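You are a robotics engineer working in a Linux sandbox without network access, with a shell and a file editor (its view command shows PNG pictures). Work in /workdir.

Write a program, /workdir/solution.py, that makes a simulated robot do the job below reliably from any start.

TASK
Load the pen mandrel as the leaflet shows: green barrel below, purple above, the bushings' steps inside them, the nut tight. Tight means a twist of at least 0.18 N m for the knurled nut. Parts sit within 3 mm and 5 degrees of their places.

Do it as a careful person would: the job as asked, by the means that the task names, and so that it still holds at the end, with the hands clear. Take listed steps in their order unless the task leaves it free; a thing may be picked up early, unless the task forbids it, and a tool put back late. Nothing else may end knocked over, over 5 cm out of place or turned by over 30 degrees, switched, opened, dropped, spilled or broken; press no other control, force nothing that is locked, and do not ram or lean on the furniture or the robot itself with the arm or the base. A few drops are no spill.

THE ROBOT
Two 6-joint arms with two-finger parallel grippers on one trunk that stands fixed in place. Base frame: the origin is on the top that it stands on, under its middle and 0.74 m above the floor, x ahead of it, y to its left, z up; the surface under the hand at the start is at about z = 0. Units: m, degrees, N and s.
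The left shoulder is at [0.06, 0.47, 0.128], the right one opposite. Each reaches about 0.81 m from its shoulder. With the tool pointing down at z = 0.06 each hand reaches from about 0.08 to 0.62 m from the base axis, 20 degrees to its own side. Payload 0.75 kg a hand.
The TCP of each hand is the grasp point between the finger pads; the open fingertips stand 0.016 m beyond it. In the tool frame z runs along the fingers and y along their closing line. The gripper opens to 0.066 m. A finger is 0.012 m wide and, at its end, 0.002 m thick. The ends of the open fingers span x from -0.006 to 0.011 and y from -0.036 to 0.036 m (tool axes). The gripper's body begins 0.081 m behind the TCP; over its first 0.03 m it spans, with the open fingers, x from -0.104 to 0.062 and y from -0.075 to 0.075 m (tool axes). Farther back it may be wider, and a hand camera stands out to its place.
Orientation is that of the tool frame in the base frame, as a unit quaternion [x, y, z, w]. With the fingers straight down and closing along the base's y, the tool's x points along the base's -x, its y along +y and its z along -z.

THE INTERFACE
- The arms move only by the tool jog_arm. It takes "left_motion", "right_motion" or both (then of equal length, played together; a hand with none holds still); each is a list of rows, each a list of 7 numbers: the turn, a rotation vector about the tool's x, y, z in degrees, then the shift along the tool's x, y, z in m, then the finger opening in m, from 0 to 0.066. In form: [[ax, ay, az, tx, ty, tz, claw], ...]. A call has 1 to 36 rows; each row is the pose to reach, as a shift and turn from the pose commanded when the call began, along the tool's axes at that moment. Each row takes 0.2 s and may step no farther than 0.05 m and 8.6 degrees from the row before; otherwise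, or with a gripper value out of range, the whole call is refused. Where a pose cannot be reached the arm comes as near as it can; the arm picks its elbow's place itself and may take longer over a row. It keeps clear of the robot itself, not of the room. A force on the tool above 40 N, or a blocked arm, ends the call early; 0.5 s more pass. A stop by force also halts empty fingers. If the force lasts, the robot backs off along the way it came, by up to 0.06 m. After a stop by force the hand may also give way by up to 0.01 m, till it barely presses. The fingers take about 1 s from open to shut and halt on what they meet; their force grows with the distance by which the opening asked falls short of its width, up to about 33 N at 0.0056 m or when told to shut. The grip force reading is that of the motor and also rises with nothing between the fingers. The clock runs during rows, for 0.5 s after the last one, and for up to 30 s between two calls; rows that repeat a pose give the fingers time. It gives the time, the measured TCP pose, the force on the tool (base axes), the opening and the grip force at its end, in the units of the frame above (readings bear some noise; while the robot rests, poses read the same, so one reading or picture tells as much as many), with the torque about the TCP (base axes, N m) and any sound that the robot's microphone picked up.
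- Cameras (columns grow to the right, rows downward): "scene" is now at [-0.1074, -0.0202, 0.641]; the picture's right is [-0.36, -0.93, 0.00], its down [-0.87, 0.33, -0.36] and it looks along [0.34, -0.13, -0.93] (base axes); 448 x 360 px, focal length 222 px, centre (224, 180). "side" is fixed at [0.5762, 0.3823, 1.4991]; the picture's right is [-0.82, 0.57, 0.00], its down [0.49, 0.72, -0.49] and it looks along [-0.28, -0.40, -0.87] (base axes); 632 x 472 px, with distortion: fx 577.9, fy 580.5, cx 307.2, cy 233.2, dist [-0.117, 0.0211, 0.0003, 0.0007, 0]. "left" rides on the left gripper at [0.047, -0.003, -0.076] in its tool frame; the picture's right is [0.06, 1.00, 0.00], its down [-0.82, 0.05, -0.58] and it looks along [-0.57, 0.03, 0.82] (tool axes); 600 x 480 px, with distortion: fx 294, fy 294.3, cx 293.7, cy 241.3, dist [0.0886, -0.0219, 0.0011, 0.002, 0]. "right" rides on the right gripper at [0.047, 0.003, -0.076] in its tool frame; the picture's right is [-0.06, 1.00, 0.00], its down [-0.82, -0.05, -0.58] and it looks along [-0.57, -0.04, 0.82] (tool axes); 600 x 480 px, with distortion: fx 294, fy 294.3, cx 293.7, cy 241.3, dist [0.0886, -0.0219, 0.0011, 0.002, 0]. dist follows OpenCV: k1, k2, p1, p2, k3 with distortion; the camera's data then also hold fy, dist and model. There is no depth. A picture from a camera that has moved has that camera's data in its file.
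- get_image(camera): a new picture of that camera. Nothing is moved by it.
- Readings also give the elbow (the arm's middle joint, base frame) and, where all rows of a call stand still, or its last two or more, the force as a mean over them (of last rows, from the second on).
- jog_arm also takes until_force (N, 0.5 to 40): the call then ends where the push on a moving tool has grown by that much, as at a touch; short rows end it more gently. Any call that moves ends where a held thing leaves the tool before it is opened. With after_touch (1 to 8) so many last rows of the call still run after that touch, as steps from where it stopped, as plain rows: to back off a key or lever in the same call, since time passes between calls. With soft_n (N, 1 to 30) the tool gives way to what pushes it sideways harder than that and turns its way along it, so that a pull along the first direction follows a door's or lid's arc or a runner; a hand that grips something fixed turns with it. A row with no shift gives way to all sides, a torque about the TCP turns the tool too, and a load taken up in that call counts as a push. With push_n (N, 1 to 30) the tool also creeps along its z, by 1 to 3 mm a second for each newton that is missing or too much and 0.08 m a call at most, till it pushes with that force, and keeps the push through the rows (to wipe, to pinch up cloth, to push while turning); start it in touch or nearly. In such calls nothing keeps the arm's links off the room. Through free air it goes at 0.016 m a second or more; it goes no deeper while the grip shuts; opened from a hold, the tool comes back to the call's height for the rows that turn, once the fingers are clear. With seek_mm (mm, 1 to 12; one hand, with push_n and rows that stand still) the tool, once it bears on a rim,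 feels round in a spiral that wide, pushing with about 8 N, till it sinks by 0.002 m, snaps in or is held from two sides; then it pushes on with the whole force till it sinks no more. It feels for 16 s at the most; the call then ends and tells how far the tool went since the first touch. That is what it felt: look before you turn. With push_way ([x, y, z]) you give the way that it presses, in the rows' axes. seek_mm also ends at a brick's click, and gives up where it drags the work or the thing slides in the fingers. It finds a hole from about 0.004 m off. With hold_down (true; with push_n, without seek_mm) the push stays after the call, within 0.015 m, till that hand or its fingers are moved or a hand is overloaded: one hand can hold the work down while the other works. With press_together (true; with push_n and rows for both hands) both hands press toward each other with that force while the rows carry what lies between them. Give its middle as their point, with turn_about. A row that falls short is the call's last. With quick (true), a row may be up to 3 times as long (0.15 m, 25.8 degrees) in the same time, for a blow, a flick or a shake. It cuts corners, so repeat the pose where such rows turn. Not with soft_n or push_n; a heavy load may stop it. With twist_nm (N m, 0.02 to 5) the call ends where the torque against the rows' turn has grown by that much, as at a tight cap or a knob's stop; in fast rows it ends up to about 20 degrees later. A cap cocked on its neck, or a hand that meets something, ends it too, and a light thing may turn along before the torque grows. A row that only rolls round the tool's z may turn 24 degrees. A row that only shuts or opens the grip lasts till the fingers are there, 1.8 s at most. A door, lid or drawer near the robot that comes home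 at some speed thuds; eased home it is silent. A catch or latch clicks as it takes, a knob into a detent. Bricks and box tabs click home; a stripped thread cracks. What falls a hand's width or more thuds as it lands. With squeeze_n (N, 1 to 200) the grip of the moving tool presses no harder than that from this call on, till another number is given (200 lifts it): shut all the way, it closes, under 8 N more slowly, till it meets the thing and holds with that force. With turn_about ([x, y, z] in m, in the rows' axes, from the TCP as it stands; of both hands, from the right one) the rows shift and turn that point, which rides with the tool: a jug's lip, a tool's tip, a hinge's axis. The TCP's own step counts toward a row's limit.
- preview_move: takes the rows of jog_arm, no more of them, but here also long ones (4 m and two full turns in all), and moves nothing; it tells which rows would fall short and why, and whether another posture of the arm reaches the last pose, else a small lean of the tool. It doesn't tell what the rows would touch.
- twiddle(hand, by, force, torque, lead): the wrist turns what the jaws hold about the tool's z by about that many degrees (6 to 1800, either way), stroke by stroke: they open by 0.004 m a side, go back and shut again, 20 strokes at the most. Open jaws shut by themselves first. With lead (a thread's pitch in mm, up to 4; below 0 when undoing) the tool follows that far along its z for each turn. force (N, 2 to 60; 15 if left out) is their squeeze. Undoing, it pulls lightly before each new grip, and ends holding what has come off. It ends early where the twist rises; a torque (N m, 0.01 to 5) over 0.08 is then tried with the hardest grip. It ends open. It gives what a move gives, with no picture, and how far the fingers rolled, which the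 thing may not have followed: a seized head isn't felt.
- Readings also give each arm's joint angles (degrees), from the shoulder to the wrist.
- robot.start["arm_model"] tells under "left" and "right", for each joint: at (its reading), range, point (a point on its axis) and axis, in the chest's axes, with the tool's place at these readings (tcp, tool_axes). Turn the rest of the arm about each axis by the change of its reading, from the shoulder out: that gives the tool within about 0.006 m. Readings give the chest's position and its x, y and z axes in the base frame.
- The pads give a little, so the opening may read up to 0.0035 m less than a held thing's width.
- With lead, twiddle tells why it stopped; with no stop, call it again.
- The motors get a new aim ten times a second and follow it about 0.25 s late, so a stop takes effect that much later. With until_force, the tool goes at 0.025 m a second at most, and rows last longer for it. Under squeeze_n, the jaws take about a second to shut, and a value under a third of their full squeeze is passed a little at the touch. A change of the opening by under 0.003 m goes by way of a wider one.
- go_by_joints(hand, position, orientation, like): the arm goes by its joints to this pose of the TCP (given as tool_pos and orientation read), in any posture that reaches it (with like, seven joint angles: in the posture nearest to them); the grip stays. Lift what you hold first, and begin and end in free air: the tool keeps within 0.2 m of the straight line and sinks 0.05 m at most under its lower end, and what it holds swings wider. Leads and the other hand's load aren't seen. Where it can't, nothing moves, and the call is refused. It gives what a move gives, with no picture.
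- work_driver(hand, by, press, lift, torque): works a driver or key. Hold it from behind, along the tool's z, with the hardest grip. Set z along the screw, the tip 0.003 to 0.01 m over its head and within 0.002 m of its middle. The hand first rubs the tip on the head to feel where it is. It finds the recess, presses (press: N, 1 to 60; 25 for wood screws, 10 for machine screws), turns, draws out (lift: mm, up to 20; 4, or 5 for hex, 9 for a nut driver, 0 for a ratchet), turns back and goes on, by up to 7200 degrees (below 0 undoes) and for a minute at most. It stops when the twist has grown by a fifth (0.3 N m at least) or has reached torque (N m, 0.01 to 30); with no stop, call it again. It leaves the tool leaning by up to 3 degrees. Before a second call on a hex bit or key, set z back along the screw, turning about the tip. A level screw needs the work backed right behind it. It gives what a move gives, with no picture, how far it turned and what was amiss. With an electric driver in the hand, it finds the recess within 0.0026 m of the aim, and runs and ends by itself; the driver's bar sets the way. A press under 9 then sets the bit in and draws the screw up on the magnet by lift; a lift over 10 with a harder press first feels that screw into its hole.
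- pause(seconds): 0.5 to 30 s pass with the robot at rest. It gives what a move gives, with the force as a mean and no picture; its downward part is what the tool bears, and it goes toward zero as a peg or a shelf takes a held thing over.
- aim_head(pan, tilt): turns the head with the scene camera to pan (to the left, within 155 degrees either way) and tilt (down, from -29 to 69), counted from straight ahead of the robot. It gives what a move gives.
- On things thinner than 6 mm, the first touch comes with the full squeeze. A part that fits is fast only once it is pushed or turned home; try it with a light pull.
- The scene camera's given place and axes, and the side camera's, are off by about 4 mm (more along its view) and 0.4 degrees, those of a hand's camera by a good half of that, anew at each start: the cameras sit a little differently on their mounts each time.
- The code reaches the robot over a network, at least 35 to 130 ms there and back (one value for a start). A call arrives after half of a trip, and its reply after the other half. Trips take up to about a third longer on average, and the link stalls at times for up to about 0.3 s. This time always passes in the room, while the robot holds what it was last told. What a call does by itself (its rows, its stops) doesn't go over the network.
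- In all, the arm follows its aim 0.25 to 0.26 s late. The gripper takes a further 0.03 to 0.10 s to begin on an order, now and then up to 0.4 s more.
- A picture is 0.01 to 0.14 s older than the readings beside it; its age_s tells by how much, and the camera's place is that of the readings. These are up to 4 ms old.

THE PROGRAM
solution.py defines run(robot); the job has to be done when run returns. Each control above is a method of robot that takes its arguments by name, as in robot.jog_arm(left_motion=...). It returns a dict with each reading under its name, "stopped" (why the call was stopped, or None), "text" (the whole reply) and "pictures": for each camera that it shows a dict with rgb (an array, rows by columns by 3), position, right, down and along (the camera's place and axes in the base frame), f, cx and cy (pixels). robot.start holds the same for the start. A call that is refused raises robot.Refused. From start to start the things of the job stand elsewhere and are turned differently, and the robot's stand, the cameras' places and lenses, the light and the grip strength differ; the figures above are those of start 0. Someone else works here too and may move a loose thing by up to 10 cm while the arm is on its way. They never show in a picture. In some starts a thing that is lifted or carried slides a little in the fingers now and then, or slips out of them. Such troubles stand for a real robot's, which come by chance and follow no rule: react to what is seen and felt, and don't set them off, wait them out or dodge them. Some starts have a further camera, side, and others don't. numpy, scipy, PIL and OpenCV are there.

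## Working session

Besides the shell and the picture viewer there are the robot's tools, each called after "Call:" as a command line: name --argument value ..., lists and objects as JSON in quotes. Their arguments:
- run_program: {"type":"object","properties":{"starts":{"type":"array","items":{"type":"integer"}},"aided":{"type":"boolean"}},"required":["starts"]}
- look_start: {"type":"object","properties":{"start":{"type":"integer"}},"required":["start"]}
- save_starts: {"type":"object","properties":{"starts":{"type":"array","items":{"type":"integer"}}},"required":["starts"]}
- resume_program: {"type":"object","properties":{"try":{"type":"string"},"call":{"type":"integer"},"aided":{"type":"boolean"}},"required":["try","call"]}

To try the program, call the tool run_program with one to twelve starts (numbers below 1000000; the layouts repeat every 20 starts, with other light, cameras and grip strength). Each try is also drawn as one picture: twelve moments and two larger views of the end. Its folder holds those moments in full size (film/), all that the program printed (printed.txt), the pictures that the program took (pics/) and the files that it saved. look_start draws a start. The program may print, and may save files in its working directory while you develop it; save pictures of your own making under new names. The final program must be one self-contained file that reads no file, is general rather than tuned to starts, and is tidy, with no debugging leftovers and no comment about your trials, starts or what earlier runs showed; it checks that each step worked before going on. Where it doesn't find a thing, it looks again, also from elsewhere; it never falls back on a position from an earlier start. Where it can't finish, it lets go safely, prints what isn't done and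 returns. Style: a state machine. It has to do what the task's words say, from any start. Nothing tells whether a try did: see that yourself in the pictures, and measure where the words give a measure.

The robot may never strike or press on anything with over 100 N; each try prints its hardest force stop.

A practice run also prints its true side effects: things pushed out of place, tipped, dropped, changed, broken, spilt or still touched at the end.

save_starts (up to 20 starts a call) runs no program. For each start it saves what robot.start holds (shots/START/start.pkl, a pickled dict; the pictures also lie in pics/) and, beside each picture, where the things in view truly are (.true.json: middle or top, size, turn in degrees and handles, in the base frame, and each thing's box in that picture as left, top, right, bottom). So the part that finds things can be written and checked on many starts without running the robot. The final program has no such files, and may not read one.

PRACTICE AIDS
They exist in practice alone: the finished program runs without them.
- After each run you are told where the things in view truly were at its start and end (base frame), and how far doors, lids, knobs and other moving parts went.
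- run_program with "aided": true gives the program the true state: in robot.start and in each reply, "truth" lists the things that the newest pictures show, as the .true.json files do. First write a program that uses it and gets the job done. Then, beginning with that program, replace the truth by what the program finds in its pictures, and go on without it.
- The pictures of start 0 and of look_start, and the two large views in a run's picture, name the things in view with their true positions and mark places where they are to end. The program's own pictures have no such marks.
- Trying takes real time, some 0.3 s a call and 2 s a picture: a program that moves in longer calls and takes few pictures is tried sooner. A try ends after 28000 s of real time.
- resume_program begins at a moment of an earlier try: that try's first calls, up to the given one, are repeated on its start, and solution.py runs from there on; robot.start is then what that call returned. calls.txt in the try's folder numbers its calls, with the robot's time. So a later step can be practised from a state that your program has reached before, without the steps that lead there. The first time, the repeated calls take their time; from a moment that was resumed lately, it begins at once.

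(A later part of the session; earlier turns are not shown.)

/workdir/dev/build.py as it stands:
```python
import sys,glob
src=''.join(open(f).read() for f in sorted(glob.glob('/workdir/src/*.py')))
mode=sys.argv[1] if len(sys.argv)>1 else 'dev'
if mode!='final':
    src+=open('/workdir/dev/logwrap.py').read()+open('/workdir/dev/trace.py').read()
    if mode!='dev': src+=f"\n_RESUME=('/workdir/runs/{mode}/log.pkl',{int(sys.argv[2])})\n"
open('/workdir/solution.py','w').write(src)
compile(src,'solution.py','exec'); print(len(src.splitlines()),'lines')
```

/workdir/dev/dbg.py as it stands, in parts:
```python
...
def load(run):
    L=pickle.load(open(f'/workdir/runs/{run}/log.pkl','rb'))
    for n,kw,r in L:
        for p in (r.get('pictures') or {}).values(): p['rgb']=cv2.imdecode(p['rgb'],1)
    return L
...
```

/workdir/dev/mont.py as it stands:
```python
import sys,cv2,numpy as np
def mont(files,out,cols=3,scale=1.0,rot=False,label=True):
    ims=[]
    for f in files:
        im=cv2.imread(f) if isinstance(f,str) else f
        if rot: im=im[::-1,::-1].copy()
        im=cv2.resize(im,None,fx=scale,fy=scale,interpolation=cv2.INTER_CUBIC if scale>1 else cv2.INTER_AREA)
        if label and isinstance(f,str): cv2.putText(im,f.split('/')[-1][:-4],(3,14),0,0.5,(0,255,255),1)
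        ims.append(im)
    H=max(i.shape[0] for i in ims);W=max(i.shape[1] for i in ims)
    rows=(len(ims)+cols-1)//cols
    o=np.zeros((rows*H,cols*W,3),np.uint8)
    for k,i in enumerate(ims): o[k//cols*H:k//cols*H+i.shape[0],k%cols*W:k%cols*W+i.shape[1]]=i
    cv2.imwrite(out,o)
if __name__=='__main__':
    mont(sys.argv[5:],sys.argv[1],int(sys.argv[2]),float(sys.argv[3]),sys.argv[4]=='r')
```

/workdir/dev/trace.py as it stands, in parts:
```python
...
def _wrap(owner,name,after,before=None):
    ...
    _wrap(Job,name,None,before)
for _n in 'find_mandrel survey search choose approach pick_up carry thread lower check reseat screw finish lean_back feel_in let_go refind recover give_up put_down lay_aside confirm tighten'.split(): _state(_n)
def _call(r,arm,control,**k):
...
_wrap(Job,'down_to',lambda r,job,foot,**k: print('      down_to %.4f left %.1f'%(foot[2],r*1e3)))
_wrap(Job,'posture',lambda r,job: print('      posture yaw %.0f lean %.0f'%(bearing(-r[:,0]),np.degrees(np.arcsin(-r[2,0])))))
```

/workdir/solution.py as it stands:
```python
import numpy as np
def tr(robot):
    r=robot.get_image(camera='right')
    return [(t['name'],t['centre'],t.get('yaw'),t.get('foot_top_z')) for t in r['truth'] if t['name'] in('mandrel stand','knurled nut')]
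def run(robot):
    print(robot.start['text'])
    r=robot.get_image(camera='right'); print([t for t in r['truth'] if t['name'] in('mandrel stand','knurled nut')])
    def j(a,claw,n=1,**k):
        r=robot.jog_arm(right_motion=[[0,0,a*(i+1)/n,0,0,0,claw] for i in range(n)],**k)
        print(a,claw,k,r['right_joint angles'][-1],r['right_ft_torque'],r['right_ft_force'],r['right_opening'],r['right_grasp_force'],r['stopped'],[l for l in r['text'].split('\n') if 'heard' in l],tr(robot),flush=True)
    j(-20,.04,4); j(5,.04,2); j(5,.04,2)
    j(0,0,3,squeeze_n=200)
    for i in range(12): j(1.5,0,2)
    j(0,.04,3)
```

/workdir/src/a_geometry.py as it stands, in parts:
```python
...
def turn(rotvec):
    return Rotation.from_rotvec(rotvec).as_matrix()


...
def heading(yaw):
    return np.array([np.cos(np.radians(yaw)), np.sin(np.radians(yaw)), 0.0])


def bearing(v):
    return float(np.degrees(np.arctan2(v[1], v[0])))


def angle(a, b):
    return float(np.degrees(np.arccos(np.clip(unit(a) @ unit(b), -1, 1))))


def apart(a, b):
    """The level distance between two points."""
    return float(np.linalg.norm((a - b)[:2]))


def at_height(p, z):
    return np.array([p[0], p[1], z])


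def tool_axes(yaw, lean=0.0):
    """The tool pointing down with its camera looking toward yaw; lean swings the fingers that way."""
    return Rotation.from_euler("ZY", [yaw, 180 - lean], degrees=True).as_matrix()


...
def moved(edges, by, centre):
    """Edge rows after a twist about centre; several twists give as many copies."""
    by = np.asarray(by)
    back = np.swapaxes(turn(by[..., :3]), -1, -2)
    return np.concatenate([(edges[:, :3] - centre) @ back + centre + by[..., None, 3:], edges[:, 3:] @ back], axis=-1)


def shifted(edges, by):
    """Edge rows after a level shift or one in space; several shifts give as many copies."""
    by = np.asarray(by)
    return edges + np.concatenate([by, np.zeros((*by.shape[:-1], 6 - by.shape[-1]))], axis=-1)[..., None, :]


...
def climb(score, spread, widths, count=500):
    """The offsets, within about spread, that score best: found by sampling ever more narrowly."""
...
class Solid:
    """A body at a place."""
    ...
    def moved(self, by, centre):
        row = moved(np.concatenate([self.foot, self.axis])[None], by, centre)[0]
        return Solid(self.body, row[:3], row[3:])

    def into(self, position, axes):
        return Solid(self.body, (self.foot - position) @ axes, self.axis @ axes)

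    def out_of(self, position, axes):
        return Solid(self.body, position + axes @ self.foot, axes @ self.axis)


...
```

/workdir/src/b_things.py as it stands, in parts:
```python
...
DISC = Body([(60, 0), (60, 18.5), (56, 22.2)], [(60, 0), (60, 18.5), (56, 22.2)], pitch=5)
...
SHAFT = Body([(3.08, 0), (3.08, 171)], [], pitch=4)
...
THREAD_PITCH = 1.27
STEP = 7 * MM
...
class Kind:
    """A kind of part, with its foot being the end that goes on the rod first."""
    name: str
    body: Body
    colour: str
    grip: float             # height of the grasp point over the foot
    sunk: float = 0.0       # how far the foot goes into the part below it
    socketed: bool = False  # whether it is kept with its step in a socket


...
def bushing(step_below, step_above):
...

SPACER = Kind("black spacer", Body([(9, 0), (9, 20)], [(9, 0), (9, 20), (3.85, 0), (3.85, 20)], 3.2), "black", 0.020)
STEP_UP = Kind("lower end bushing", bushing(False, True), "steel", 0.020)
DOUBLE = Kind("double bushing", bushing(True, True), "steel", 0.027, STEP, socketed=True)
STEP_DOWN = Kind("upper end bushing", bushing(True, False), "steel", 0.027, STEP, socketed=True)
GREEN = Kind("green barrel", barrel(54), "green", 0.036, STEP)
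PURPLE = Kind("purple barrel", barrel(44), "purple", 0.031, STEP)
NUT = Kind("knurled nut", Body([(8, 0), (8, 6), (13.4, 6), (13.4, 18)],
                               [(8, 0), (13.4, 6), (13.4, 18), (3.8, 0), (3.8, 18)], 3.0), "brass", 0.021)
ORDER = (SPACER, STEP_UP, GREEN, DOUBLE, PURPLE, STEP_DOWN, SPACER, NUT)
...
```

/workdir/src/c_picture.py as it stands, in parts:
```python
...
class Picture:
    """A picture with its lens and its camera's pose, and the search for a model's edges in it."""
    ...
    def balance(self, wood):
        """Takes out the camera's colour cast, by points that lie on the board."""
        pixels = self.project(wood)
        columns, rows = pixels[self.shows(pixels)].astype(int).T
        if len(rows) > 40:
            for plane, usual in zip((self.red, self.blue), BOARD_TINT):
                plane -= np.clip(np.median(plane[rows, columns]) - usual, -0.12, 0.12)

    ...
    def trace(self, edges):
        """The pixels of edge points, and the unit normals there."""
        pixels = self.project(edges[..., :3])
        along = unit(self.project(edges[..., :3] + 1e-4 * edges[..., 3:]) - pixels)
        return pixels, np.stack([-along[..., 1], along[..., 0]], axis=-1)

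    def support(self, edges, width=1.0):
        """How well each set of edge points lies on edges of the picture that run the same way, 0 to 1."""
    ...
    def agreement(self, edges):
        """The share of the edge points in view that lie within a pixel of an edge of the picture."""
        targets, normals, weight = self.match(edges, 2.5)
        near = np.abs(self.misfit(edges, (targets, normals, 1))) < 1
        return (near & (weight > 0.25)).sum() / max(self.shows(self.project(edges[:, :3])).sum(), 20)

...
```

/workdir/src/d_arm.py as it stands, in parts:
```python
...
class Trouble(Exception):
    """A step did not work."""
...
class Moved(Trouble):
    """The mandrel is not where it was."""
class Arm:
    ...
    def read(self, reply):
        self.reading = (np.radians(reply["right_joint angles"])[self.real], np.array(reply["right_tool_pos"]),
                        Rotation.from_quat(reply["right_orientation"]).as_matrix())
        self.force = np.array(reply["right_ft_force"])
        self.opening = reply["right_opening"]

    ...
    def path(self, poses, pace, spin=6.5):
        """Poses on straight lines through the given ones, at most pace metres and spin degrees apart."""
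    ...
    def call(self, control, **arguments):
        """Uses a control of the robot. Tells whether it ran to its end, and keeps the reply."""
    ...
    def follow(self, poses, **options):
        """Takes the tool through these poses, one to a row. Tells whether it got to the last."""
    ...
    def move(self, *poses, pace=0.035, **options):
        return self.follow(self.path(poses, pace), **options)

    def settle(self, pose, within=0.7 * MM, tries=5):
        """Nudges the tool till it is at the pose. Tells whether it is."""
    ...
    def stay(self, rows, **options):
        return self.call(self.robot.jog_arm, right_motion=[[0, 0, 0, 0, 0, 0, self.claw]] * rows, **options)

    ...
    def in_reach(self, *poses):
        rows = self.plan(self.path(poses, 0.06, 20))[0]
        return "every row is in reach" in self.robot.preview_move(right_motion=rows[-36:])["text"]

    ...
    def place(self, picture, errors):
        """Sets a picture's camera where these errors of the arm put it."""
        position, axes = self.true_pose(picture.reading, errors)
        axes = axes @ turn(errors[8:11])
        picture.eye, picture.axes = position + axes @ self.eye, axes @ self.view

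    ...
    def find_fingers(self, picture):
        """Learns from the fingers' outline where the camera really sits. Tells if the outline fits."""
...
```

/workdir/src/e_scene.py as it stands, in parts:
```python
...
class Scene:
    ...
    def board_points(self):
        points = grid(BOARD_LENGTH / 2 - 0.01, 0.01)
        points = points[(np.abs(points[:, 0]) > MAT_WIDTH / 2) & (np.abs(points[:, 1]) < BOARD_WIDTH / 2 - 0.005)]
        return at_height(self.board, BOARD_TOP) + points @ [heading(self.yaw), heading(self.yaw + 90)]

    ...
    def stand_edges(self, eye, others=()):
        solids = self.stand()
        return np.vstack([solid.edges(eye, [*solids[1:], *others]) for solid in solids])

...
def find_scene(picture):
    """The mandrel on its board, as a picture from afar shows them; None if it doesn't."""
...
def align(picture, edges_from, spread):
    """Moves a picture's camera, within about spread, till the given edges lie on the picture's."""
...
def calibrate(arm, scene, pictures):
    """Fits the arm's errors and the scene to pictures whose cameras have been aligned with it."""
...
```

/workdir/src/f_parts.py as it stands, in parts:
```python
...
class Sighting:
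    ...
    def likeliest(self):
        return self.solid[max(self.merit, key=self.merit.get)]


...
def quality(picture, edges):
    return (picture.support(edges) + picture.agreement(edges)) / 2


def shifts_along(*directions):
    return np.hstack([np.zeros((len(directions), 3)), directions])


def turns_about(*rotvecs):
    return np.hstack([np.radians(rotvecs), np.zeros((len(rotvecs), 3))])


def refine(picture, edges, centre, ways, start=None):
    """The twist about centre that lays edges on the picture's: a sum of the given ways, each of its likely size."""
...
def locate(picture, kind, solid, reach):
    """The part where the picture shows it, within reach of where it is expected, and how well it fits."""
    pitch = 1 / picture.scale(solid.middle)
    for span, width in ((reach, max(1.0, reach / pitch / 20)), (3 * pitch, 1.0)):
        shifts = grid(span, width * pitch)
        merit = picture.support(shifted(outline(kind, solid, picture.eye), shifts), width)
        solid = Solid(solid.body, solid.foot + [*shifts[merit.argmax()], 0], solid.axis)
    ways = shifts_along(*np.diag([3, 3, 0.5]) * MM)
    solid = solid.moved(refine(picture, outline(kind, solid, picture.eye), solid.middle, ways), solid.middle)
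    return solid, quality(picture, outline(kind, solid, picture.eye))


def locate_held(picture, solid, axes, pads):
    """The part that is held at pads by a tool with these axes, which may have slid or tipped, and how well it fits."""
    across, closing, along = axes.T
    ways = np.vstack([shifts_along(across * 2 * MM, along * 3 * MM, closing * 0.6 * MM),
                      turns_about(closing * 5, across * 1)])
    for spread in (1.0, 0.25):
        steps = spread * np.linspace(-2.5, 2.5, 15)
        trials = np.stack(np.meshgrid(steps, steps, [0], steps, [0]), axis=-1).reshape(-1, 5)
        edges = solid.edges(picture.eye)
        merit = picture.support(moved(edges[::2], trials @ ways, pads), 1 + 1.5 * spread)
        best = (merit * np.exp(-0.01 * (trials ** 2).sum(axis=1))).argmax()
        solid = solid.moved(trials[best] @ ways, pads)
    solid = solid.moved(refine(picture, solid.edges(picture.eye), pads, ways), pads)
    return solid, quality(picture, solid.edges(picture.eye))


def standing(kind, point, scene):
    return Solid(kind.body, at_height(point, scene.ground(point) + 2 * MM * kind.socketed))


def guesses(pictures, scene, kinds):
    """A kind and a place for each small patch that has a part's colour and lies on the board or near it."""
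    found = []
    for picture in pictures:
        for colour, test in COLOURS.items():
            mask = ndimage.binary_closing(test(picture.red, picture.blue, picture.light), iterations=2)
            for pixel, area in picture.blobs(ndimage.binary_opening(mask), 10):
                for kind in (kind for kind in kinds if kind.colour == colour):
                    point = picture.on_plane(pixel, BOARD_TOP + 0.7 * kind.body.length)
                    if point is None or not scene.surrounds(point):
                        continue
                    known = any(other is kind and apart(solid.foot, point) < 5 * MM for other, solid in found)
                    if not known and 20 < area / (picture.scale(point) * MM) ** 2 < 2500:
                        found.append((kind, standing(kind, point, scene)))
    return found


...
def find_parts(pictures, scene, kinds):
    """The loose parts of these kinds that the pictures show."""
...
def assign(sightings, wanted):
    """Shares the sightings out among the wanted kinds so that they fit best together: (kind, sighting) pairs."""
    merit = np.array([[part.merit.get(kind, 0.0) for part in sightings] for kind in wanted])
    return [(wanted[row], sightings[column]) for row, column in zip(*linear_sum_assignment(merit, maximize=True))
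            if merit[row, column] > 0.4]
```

View /workdir/view/m.png

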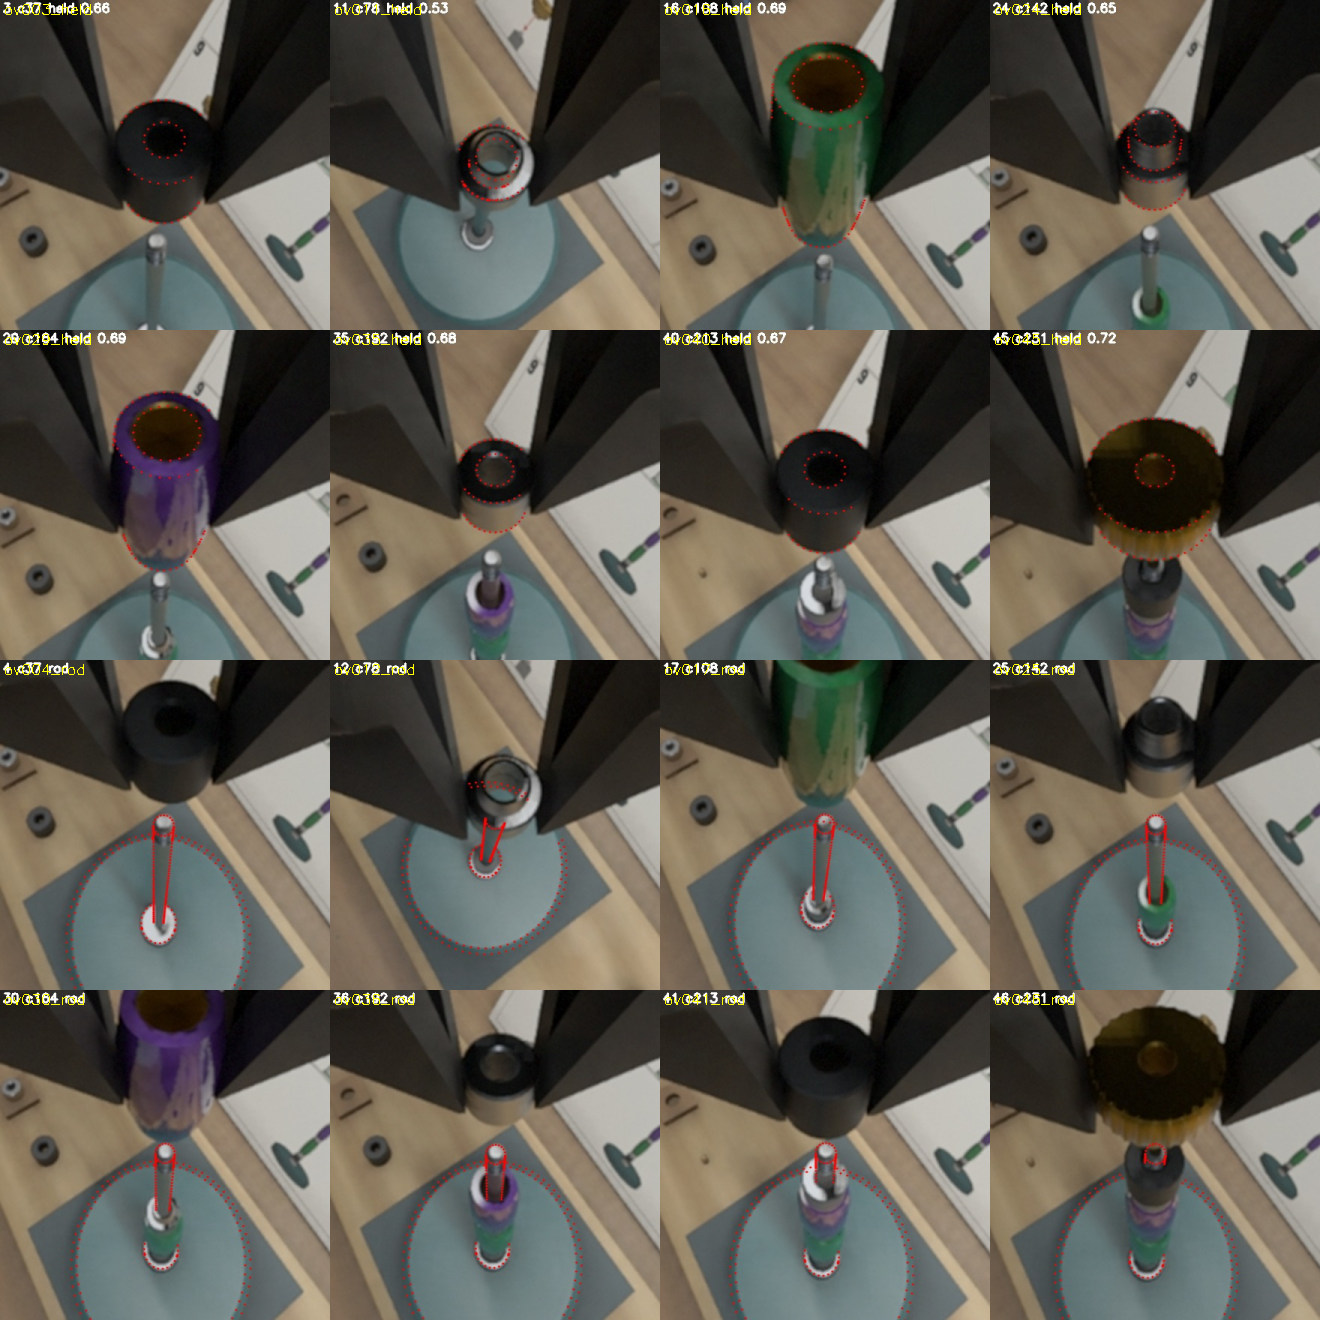

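```bash
cd /workdir && cp -r src /tmp/src009 && python - <<'E'
import re
p='src/f_parts.py'; s=open(p).read()
a=s.index('def locate_held'); b=s.index('def standing')
s=s[:a]+'''def locate_held(picture, solid, axes, pads):
    """The part that is held at pads by a tool with these axes, which may have slid or tipped, and how well it fits."""
    across, closing, along = axes.T

    def fit(solid, give):
        ways = np.vstack([shifts_along(across * 2 * MM, closing * 0.6 * MM, along * give * MM),
                          turns_about(closing * 2 * give, across * 0.5)])
        for spread in (1.0, 0.25):
            steps = spread * np.linspace(-2.5, 2.5, 15)
            trials = np.stack(np.meshgrid(steps, [0], steps, steps, [0]), axis=-1).reshape(-1, 5)
            merit = picture.support(moved(solid.edges(picture.eye)[::2], trials @ ways, pads), 1 + 1.5 * spread)
            best = (merit * np.exp(-0.01 * (trials ** 2).sum(axis=1))).argmax()
            solid = solid.moved(trials[best] @ ways, pads)
        solid = solid.moved(refine(picture, solid.edges(picture.eye), pads, ways), pads)
        return solid, quality(picture, solid.edges(picture.eye))

    as_gripped, slid = fit(solid, 0.3), fit(solid, 3)
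    return slid if slid[1] > as_gripped[1] + 0.05 else as_gripped


'''+s[b:]
s=s.replace("ways = shifts_along(*np.diag([3, 3, 0.5]) * MM)","ways = shifts_along(*np.diag([3, 3, 0.7]) * MM)")
open(p,'w').write(s)
E
cat > src/g_job.py <<'E'


# ---------------------------------------------------------------- the job

OVER_TIP = 0.038        # how high fingers and parts pass over the rod's tip
UPRIGHT_DEPTH = 0.075   # how far below the tip the upright hand may go
LEAN = 47               # the lean at which the hand passes beside the rod
LEANING_DEPTH = 0.119   # how far below the tip the leaning hand may go
PADS = np.array([3, 0, 7]) * MM
OPEN = 0.045
FULL_GRIP, LIGHT_GRIP = 200, 4
NUT_TORQUE = 0.26
PATIENCE = 5            # how many troubles one part may give


def raised(pose, by):
    return pose[0] + by * UP, pose[1]


class Job:
    """The state machine. Each state is a method that returns the next one."""

    def __init__(self, robot):
        self.robot, self.arm = robot, Arm(robot)
        self.scene = None
        self.loose = []         # the parts that are still on the board
        self.loaded = 0         # how many parts are on their seats
        self.part = None        # the loose part that is wanted next
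        self.hold = None        # the tool's axes for taking it, and the point of the pads that is to meet it
        self.tip = None         # the rod's tip, as the hand camera last showed it from above
        self.stuck = 0.0        # how far the last part is above its seat
        self.troubles = [0] * (len(ORDER) + 1)

    # What is known

    @property
    def kind(self):
        return ORDER[self.loaded]

    @property
    def yaw(self):
        """The hand's heading at the rod."""
        return self.arm.outward(self.scene.foot)

    def stack(self, count):
        """The first parts, each on its seat."""
        solids, top = [], self.scene.stand()[1].top
        for kind in ORDER[:count]:
            solids.append(Solid(kind.body, top - kind.sunk * UP))
            top = solids[-1].top
        return solids

    def held(self):
        return self.arm.held.out_of(*self.arm.pose)

    def held_lean(self):
        """The hand's lean at which the held part is upright."""
        along, _, down = self.arm.held.axis
        return np.degrees(np.arctan2(-along, -down))

    def is_threaded(self):
        foot = self.held().foot
        return apart(foot, self.scene.foot) < 8 * MM and foot[2] < self.scene.tip[2] - 3 * MM

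    def clearance(self, pose, but=None):
        """The gap between the hand at this pose and the things on the board."""
        solids = [*self.scene.stand()[1:], *self.stack(self.loaded),
                  *(part.likeliest for part in self.loose if part is not but)]
        balls = [[*(solid.foot + solid.axis * height), solid.body.radius] for solid in solids
                 for height in np.arange(solid.body.length - 5 * MM, 0, -8 * MM)]
        balls += [[*(self.scene.foot + heading(yaw) * (DISC.radius - 0.011) + 0.011 * UP), 0.011]
                  for yaw in range(0, 360, 10)]
        return self.arm.gap(pose, np.array(balls))

    def is_free(self, pose):
        return not self.arm.held and all(self.clearance(step) > 0.025 for step in self.arm.path([pose], 0.02))

    # Moving

    def route(self, pose):
        """The poses that lead up, over the rod's tip and down to this one."""
        arm = self.arm
        hanging = max(arm.held.foot[2] if arm.held else 0.0, 0.016)
        height = self.scene.tip[2] + OVER_TIP + hanging
        ends = []
        for position, axes in (arm.pose, pose):
            out = position - arm.shoulder
            over = arm.shoulder + heading(bearing(out)) * np.clip(np.hypot(*out[:2]), 0.17, 0.4)
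            clear = position + (over - position) * [0.3, 0.3, 0]
            ends.append([(at_height(position, max(position[2], 0.05)), axes),
                         (at_height(clear, max(position[2], 0.12)), axes), (at_height(over, height), axes)])
        return [*ends[0], *reversed(ends[1]), pose]

    def go(self, pose, direct=False):
        if not self.arm.move(*([pose] if direct else self.route(pose))):
            raise Trouble("the hand did not get where it was sent")

    def over_rod(self, turn_by=0, back=0.0):
        yaw = self.yaw + turn_by
        hanging = max(self.arm.held.foot[2] if self.arm.held else 0.0, 0.016)
        return self.scene.tip + (OVER_TIP + hanging) * UP - heading(yaw) * back, tool_axes(yaw)

    def beside_rod(self, height=0.16):
        return at_height(self.scene.foot - heading(self.yaw) * 0.05, height), tool_axes(self.yaw, LEAN)

    def carrying(self, foot, lean=None):
        """The pose that holds the part's foot at this point; the part is upright unless a lean is given."""
        axes = tool_axes(self.yaw, self.held_lean() if lean is None else lean)
        return foot - axes @ self.arm.held.foot, axes

    def down_to(self, foot):
        """Lowers the held part till its foot is at this point or it bears on something. Gives what is left."""
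        for _ in range(2):
            if self.arm.move(self.carrying(foot), pace=0.005, until_force=18):
                break
        return self.held().foot[2] - foot[2]

    def feel_in(self, spread):
        """Rubs the held part round on what it bears on, till it sinks in."""
        self.arm.stay(2, push_n=8, seek_mm=spread, push_way=(-UP @ self.arm.axes).tolist())
        self.arm.lag = np.zeros(6)

    def lean_to(self, lean):
        """Swings the hand about the held part, which stays on the rod and turns between the pads."""
        arm, held = self.arm, self.arm.held
        grip = (PADS - held.foot) @ held.axis
        pads, centre = held.foot + grip * held.axis, self.tip - 0.05 * UP
        self.down_to(centre - grip * UP)
        arm.stay(3, squeeze_n=LIGHT_GRIP)
        slack = np.degrees(2 * (held.body.bore - SHAFT.radius) / held.body.length) * np.sign(lean - self.held_lean())
        leans = np.linspace(self.held_lean(), lean + slack, int(abs(lean - self.held_lean()) / 3) + 3)
        for part in np.array_split([*leans[1:], lean + slack / 2, lean], 3):
            if not arm.follow([(centre - tool_axes(self.yaw, to) @ pads, tool_axes(self.yaw, to)) for to in part]):
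                raise Trouble("the hand could not lean over")
        arm.stay(3, squeeze_n=FULL_GRIP)
        axes = tool_axes(self.yaw, lean)
        arm.held = Solid(held.body, centre - grip * UP).into(centre - axes @ pads, axes)

    def let_go(self):
        """Opens the fingers and takes the hand off the rod."""
        arm = self.arm
        arm.held = None
        arm.grip(OPEN)
        if angle(arm.axes[:, 2], -UP) > LEAN - 10:
            self.go(self.beside_rod(arm.position[2] + 0.015), direct=True)
        else:
            self.go((at_height(arm.position, self.over_rod()[0][2]), arm.axes), direct=True)

    # Looking

    def look(self):
        picture = self.arm.picture()
        picture.balance(self.scene.board_points())
        return picture

    def board_views(self):
        """Poses from which the hand camera looks across the board, two on either side of the mandrel."""
        scene = self.scene
        across = scene.yaw + 90 * np.sign((scene.board - self.arm.shoulder) @ heading(scene.yaw + 90))
        for along in (0.21, 0.13, -0.13, -0.21):
            point = scene.board + heading(across + 90) * along - heading(across) * 0.012
            yield at_height(point, 0.17), tool_axes(across)

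    def tour(self, poses):
        """Pictures from those of the poses that can be reached."""
        for pose in poses:
            if self.clearance(pose) > 0.01 and self.arm.in_reach(*self.route(pose)):
                self.go(pose, direct=self.is_free(pose))
                yield self.look()

    def sight_rod(self, picture, hidden_by=()):
        """Lays the stand and what is on it over the picture. Gives the twist about the tip that this takes."""
        scene, stack = self.scene, self.stack(self.loaded)
        others = [*stack, *hidden_by]
        stand = scene.stand_edges(picture.eye, others)
        edges = np.vstack([stand, *(part.edges(picture.eye, [*others, scene.stand()[2]])[::3] for part in stack)])
        ways = np.vstack([shifts_along(*np.diag([2, 2, 0.7]) * MM), turns_about(*np.diag([0.5, 0.5, 0.01]))])
        start = climb(lambda trials, width: picture.support(moved(edges, trials @ ways, scene.tip), width),
                      np.full(6, 1.2), (4, 3, 2.5, 2, 1.5, 1.2, 1))
        by = refine(picture, edges, scene.tip, ways, start)
        if max(picture.agreement(moved(rows, by, scene.tip)) for rows in (stand, edges)) < 0.45:
            raise Moved("the mandrel is not where it was")
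        return by

    def view_stack(self):
        """A picture of the mandrel from the side, with its camera placed by the stand."""
        self.go(self.beside_rod(), direct=angle(self.arm.axes[:, 2], self.beside_rod()[1][:, 2]) < 10)
        picture = self.look()
        by = self.sight_rod(picture)
        back = turn(-by[:3])
        picture.eye = self.scene.tip + back @ (picture.eye - self.scene.tip - by[3:])
        picture.axes = back @ picture.axes
        return picture

    def rise(self, picture, index):
        """How far a part sits above its seat; None if it isn't on the rod."""
        solid = self.stack(index + 1)[-1]
        edges = solid.edges(picture.eye, [self.scene.stand()[2]])
        edges = edges[edges[:, 2] > solid.foot[2] + ORDER[index].sunk * ORDER[index].socketed - 0.1 * MM]
        play = solid.body.bore - SHAFT.radius
        trials = np.array([[*(heading(self.yaw + 90)[:2] * side), lift] for side in np.linspace(-play, play, 9)
                           for lift in np.arange(-4, 16, 0.25) * MM])
        level = np.abs(edges[:, 5]) < 0.5
        merit = sum(picture.support(shifted(edges[which], trials)) for which in (level, ~level)) / 2
        return trials[merit.argmax(), 2] if merit.max() > 0.35 else None

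    # The states that find things

    def find_mandrel(self):
        """Finds the board and the stand with the head's camera."""
        for head in (None, (-40, 65), (-70, 60), (0, 60), (-30, 45), (30, 60)):
            if head:
                self.robot.aim_head(pan=head[0], tilt=head[1])
            scene = find_scene(Picture(self.robot.get_image(camera="scene")["pictures"]["scene"]))
            if scene:
                self.scene = scene
                return self.survey
        raise Moved("the mandrel is not to be seen")

    def survey(self):
        """Corrects the arm's readings against pictures of the stand and the board, and finds the parts in them."""
        arm, pictures = self.arm, []
        fingers = arm.held or arm.find_fingers(arm.picture())
        for picture in self.tour([self.over_rod(), self.over_rod(80), self.over_rod(-70, 0.02), self.beside_rod(),
                                  *self.board_views()]):
            if not fingers:
                fingers = arm.find_fingers(arm.picture())
                arm.place(picture, arm.errors)
            pictures.append(picture)
            doubt = 2 if len(pictures) == 1 else 1
            align(picture, self.scene.edges, doubt * np.repeat([np.radians(1.5), 4 * MM], 3))
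            self.scene = calibrate(arm, self.scene, pictures)
        fits = [picture.agreement(self.scene.edges(picture.eye)) for picture in pictures]
        if not fingers or len(fits) < 3 or np.median(fits) < 0.55:
            raise Moved("the pictures do not agree with the arm's readings")
        self.loose = find_parts(pictures, self.scene, set(ORDER[self.loaded:]))
        return self.carry if arm.held else self.take_stock if any(self.troubles) else self.choose

    def search(self):
        """Looks over the board anew for the parts that are still loose."""
        pictures = list(self.tour([self.over_rod(-70, 0.02), self.over_rod(80), *self.board_views()]))
        self.loose = find_parts(pictures, self.scene, set(ORDER[self.loaded:]))
        return self.choose

    def pick_out(self):
        parts = [part for kind, part in assign(self.loose, ORDER[self.loaded:]) if kind is self.kind]
        if not parts:
            raise Trouble(f"the {self.kind.name} is not to be seen")
        return min(parts, key=lambda part: apart(part.likeliest.foot, self.arm.shoulder))

    def choose(self):
        self.part = self.pick_out()
        return self.approach

    # The states that fetch a part

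    def grasp(self, lift=0.0):
        solid, (axes, pads) = self.part.solid[self.kind], self.hold
        return solid.foot + solid.axis * self.kind.grip + lift * UP - axes @ pads, axes

    def choose_hold(self):
        """Finds a hold that is in reach, and as upright, as full and as clear of everything as may be."""
        outward = self.arm.outward(self.part.solid[self.kind].foot)
        holds = [(swing, 0, 0) for swing in range(-90, 91, 15)]
        holds += [(swing, -16, edge) for swing in range(-9, 10, 3) for edge in (0, 2, 3.5, 5)]
        options = []
        for swing, lean, edge in holds:
            pads = PADS * [self.kind is not NUT, 1, 1] + [edge * MM, 0, 0]
            self.hold = tool_axes(outward + swing, lean), pads
            gap = min(self.clearance(self.grasp(lift), self.part) for lift in (0, 0.05, 0.12))
            if gap > 4 * MM:
                options.append((abs(swing) / 10 + abs(lean) + edge + max(0.0, 0.025 - gap) / MM, self.hold))
        for _, self.hold in sorted(options, key=lambda option: option[0]):
            position, axes = self.grasp()
            if self.arm.in_reach(*self.route((position - heading(outward) * MM, axes))):
                return
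        raise Trouble(f"the {self.kind.name} is out of reach")

    def approach(self):
        """Goes over the part and makes sure of it from close by."""
        part = self.part
        self.arm.claw = OPEN
        self.choose_hold()
        self.go(self.route(self.grasp(0.05))[-2])
        picture = self.look()
        close = {kind: locate(picture, kind, solid, 9 * MM) for kind, solid in part.solid.items()}
        if max(merit for _, merit in close.values()) < 0.45:
            raise Trouble(f"the {self.kind.name} is not where it was")
        for kind, (solid, merit) in close.items():
            part.solid[kind], part.merit[kind] = solid, (2 * part.merit[kind] + merit) / 3
        return self.pick_up if self.pick_out() is part else self.choose

    def pick_up(self):
        arm, part, kind = self.arm, self.part, self.kind
        arm.move(self.grasp(0.02), self.grasp(6 * MM), pace=0.012)
        part.solid[kind], merit = locate(self.look(), kind, part.solid[kind], 5 * MM)
        if merit < 0.4:
            raise Trouble(f"the {kind.name} is not where it was")
        arm.settle(self.grasp(), within=1 * MM)
        arm.grip(0.0, squeeze_n=FULL_GRIP)
        if abs(arm.opening + 0.5 * MM - 2 * kind.body.radius) > 3.5 * MM:
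            raise Trouble(f"the {kind.name} is not between the fingers")
        arm.held = part.solid[kind].into(*arm.pose)
        arm.held.foot[1] = arm.held.axis[1] = 0
        self.loose.remove(part)
        arm.move(raised(arm.pose, 0.02), pace=0.005)
        return self.carry

    def carry(self):
        """Takes the part over the rod, and measures there where both of them are."""
        arm = self.arm
        self.go(self.carrying(self.scene.tip + OVER_TIP * UP, max(self.held_lean(), 0)))
        picture = self.look()
        solid, merit = locate_held(picture, self.held(), arm.axes, arm.position + arm.axes @ PADS)
        if merit < 0.4:
            raise Trouble(f"the {self.kind.name} is not to be seen in the fingers")
        arm.held = solid.into(*arm.pose)
        self.tip = self.scene.tip + self.sight_rod(picture, [solid])[3:] * [1, 1, 0]
        return self.screw if self.kind is NUT else self.thread

    # The states that load it

    def set_on_tip(self, depth):
        """Lowers the held part over the rod's tip by depth. Tells whether it went that far."""
        over = self.carrying(self.tip + 4 * MM * UP)
        self.arm.move(raised(over, 0.015), over, pace=0.012)
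        self.arm.settle(over)
        return self.down_to(self.tip - depth * UP) < 3.5 * MM

    def thread(self):
        """Slips the part over the rod's tip."""
        if not self.set_on_tip(7 * MM):
            self.feel_in(4)
        if not self.is_threaded():
            raise Trouble(f"the {self.kind.name} does not go on the rod")
        return self.lower

    def lower(self):
        """Slides the part down to its seat, or as near to it as the hand may go, and lets go."""
        arm = self.arm
        seat = at_height(self.tip, self.stack(self.loaded + 1)[-1].foot[2])
        depth = UPRIGHT_DEPTH
        if self.carrying(seat)[0][2] < self.tip[2] - depth - 0.01:
            self.lean_to(LEAN)
            depth = LEANING_DEPTH
        short = max(0.0, self.tip[2] - depth - self.carrying(seat)[0][2])
        if self.kind in (GREEN, PURPLE):
            self.down_to(seat + (STEP + 4 * MM) * UP)
            arm.settle(self.carrying(seat + (STEP + 4 * MM) * UP), within=0.5 * MM)
        if self.down_to(seat + (short + 1 * MM) * UP) > 2.8 * MM and self.kind.sunk:
            self.feel_in(3)
        self.let_go()
        return self.check

    def check(self):
        """Looks from the side whether the part has reached its seat."""
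        rise = self.rise(self.view_stack(), self.loaded)
        if rise is None:
            raise Trouble(f"the {self.kind.name} is not on the rod")
        if rise > 2.5 * MM:
            self.stuck = rise
            return self.reseat
        self.loaded += 1
        return self.choose if self.loaded < len(ORDER) else self.finish

    def reseat(self):
        """Takes hold of a part that has caught on a rim, and works it down."""
        arm = self.arm
        self.troubles[self.loaded] += 1
        if self.troubles[self.loaded] > PATIENCE or self.kind is NUT:
            raise Trouble(f"the {self.kind.name} does not go down to its seat")
        solid = self.stack(self.loaded + 1)[-1]
        solid.foot = at_height(self.tip, solid.foot[2] + self.stuck)
        axes = tool_axes(self.yaw, LEAN)
        pose = solid.middle - axes @ PADS, axes
        self.go((pose[0] - heading(self.yaw) * 0.035, axes), direct=True)
        arm.move(pose, pace=0.01)
        arm.settle(pose)
        arm.grip(0.0, squeeze_n=FULL_GRIP)
        arm.held = solid.into(*pose)
        self.feel_in(3)
        self.let_go()
        return self.check

    def screw(self):
        """Sets the nut on the thread and turns it till it is tight."""
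        arm = self.arm
        if not self.set_on_tip(3 * MM):
            self.feel_in(3)
        start = self.carrying(self.tip - 1 * MM * UP)
        travel = self.tip[2] - 1 * MM - self.stack(len(ORDER))[-1].foot[2]
        arm.held, rolled = None, 0.0
        for _ in range(10):
            arm.call(self.robot.twiddle, hand="right", by=1800, force=15, torque=NUT_TORQUE, lead=THREAD_PITCH)
            arm.claw, arm.lag = OPEN, np.zeros(6)
            if "stopped:" in arm.reply["text"]:
                break
            rolled += arm.reply["fingers rolled"]
            arm.settle((start[0] - min(rolled / 360 * THREAD_PITCH * MM, travel) * UP, arm.axes))
        self.let_go()
        return self.check

    def finish(self):
        self.go(self.over_rod(0, 0.1))
        return None

    # The states that deal with troubles

    def after(self, trouble):
        """The state that follows a trouble."""
        print(trouble)
        self.troubles[self.loaded] += 1
        if self.troubles[self.loaded] > PATIENCE:
            return self.give_up if self.troubles[self.loaded] < PATIENCE + 3 else None
        if isinstance(trouble, Lost):
            self.arm.held = None
        return self.back_off if isinstance(trouble, Moved) else self.recover

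    def get_clear(self):
        """Lets go of a part that is on the rod, and lifts the hand."""
        arm = self.arm
        if not arm.held or self.is_threaded():
            arm.held = None
            arm.grip(OPEN)
        if self.scene:
            arm.move(*self.route(arm.pose)[:3], pace=0.02)

    def recover(self):
        self.get_clear()
        return self.carry if self.arm.held else self.take_stock

    def back_off(self):
        """Takes the arm out of the head's view, to find the mandrel anew."""
        self.get_clear()
        self.arm.move((at_height(self.arm.shoulder + heading(0) * 0.3, 0.32), tool_axes(0)))
        return self.find_mandrel

    def take_stock(self):
        """Looks whether the part that was wanted last is on the rod."""
        if self.loaded == len(ORDER):
            return self.finish
        return self.search if self.rise(self.view_stack(), self.loaded) is None else self.check

    def give_up(self):
        self.get_clear()
        print("not loaded:", ", ".join(kind.name for kind in ORDER[self.loaded:]))
        return None


def run(robot):
    job = Job(robot)
    state = job.find_mandrel
    while state:
        try:
            state = state()
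        except (Trouble, robot.Refused) as trouble:
            state = job.after(trouble)
E
python - <<'E'
p='/workdir/src/b_things.py'; s=open(p).read()
s=s.replace('"black", 0.020)','"black", 0.013)').replace('bushing(False, True), "steel", 0.020)','bushing(False, True), "steel", 0.013)')
s=s.replace('bushing(True, True), "steel", 0.027,','bushing(True, True), "steel", 0.020,').replace('bushing(True, False), "steel", 0.027,','bushing(True, False), "steel", 0.020,')
s=s.replace('"green", 0.036,','"green", 0.030,').replace('"purple", 0.031,','"purple", 0.024,').replace('"brass", 0.021)','"brass", 0.014)')
s=s.replace("# height of the grasp point over the foot","# how high over the foot the pads take it")
open(p,'w').write(s)
p='/workdir/dev/trace.py'; s=open(p).read()
s=s.replace("lean_back feel_in","lean_to feel_in back_off take_stock get_clear")
s=s.replace("_wrap(Job,'posture',lambda r,job: print('      posture yaw %.0f lean %.0f'%(bearing(-r[:,0]),np.degrees(np.arcsin(-r[2,0])))))","""def _hold(r,job):
    A=job.arm; R,pads=job.hold; f=job.part.solid[job.kind].foot
    print('      hold swing %.0f lean %.0f edge %.1f'%(bearing(-R[:,0])-A.outward(f),np.degrees(np.arcsin(-R[2,0])),pads[0]*1e3-3))
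_wrap(Job,'choose_hold',_hold)
def _grip(r,A,claw,**k):
    if claw==0: print('      r_read %.4f'%apart(A.reading[1]+A.reading[2]@PADS,A.shoulder),np.degrees(A.reading[0]).round(1))
_wrap(Arm,'grip',_grip)""")
open(p,'w').write(s)
E
cd dev && python - <<'E'
from dbg import *
L=load('009_start1'); print({k:v for k,v in L[242][2].items() if not k.startswith(('left','right','chest'))  and k not in('text','truth')})
E
```

```text
{'stopped': 'the twist at the wrist rose to the torque asked for', 'time': 631.2, 'head pan, tilt': [-28.7, 54.6], 'fingers rolled': 235.0, 'strokes': 4, 'pictures': {}}
```

```bash
cd /workdir && python - <<'E'
p='src/g_job.py'; s=open(p).read()
s=s.replace('''        return solid.foot + solid.axis * self.kind.grip + lift * UP - axes @ pads, axes''','''        away = UP + 0.08 * heading(self.arm.outward(solid.foot))
        return solid.foot + solid.axis * self.kind.grip + lift * away - axes @ pads, axes''')
s=s.replace("self.go(self.route(self.grasp(0.05))[-2])","self.go(self.grasp(0.05))")
s=s.replace('''            arm.call(self.robot.twiddle, hand="right", by=1800, force=15, torque=NUT_TORQUE, lead=THREAD_PITCH)
            arm.claw, arm.lag = OPEN, np.zeros(6)
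            if "stopped:" in arm.reply["text"]:
''','''            arm.call(self.robot.twiddle, hand="right", by=1800, force=15, torque=NUT_TORQUE, lead=THREAD_PITCH)
            arm.claw, arm.lag = OPEN, np.zeros(6)
            if arm.reply["stopped"]:
''')
s=s.replace('''        self.loose = find_parts(pictures, self.scene, set(ORDER[self.loaded:]))
        return self.carry if''','''        self.tip = self.scene.tip
        self.loose = find_parts(pictures, self.scene, set(ORDER[self.loaded:]))
        return self.carry if''')
open(p,'w').write(s)
E
cat > /tmp/tail.py <<'E'

def _exp(job):
    A=job.arm; rb=job.robot
    def tr():
        r=rb.get_image(camera='right')
        return [(t['name'][:7],t['centre'][:2],t.get('yaw')) for t in r.get('truth',[]) if t['name'] in('mandrel stand','knurled nut')]
    print('EXP')
    job.go(job.over_rod()); tip=job.scene.tip+job.sight_rod(job.look())[3:]*[1,1,0]
    R=tool_axes(job.yaw); P=(at_height(tip,job.stack(8)[-1].foot[2]+.021),R)
    A.move(P,pace=.01); A.settle(P)
    def j(a,claw,n=1,**k):
        r=rb.jog_arm(right_motion=[[0,0,a*(i+1)/n,0,0,0,claw] for i in range(n)],**k); A.read(r)
        print(a,claw,r['right_joint angles'][-1],r['right_ft_torque'],r['right_ft_force'],r['right_opening'],r['stopped'],[l for l in r['text'].split('\n') if 'heard' in l],tr(),flush=True)
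    j(-12,.04,4); j(3,.04,2); j(3,.04,2)
    j(0,0,3,squeeze_n=200)
    for i in range(10): j(1.5,0,2)
    j(0,.045,3); A.lag=np.zeros(6); job.let_go()
_wrap(Job,'finish',None,_exp)
E
python dev/build.py dev && cat /tmp/tail.py >> solution.py; free -m
```

```text
1474 lines
               total        used        free      shared  buff/cache   available
Mem:            3987         313        3596          13         295        3673
Swap:              0           0           0
```

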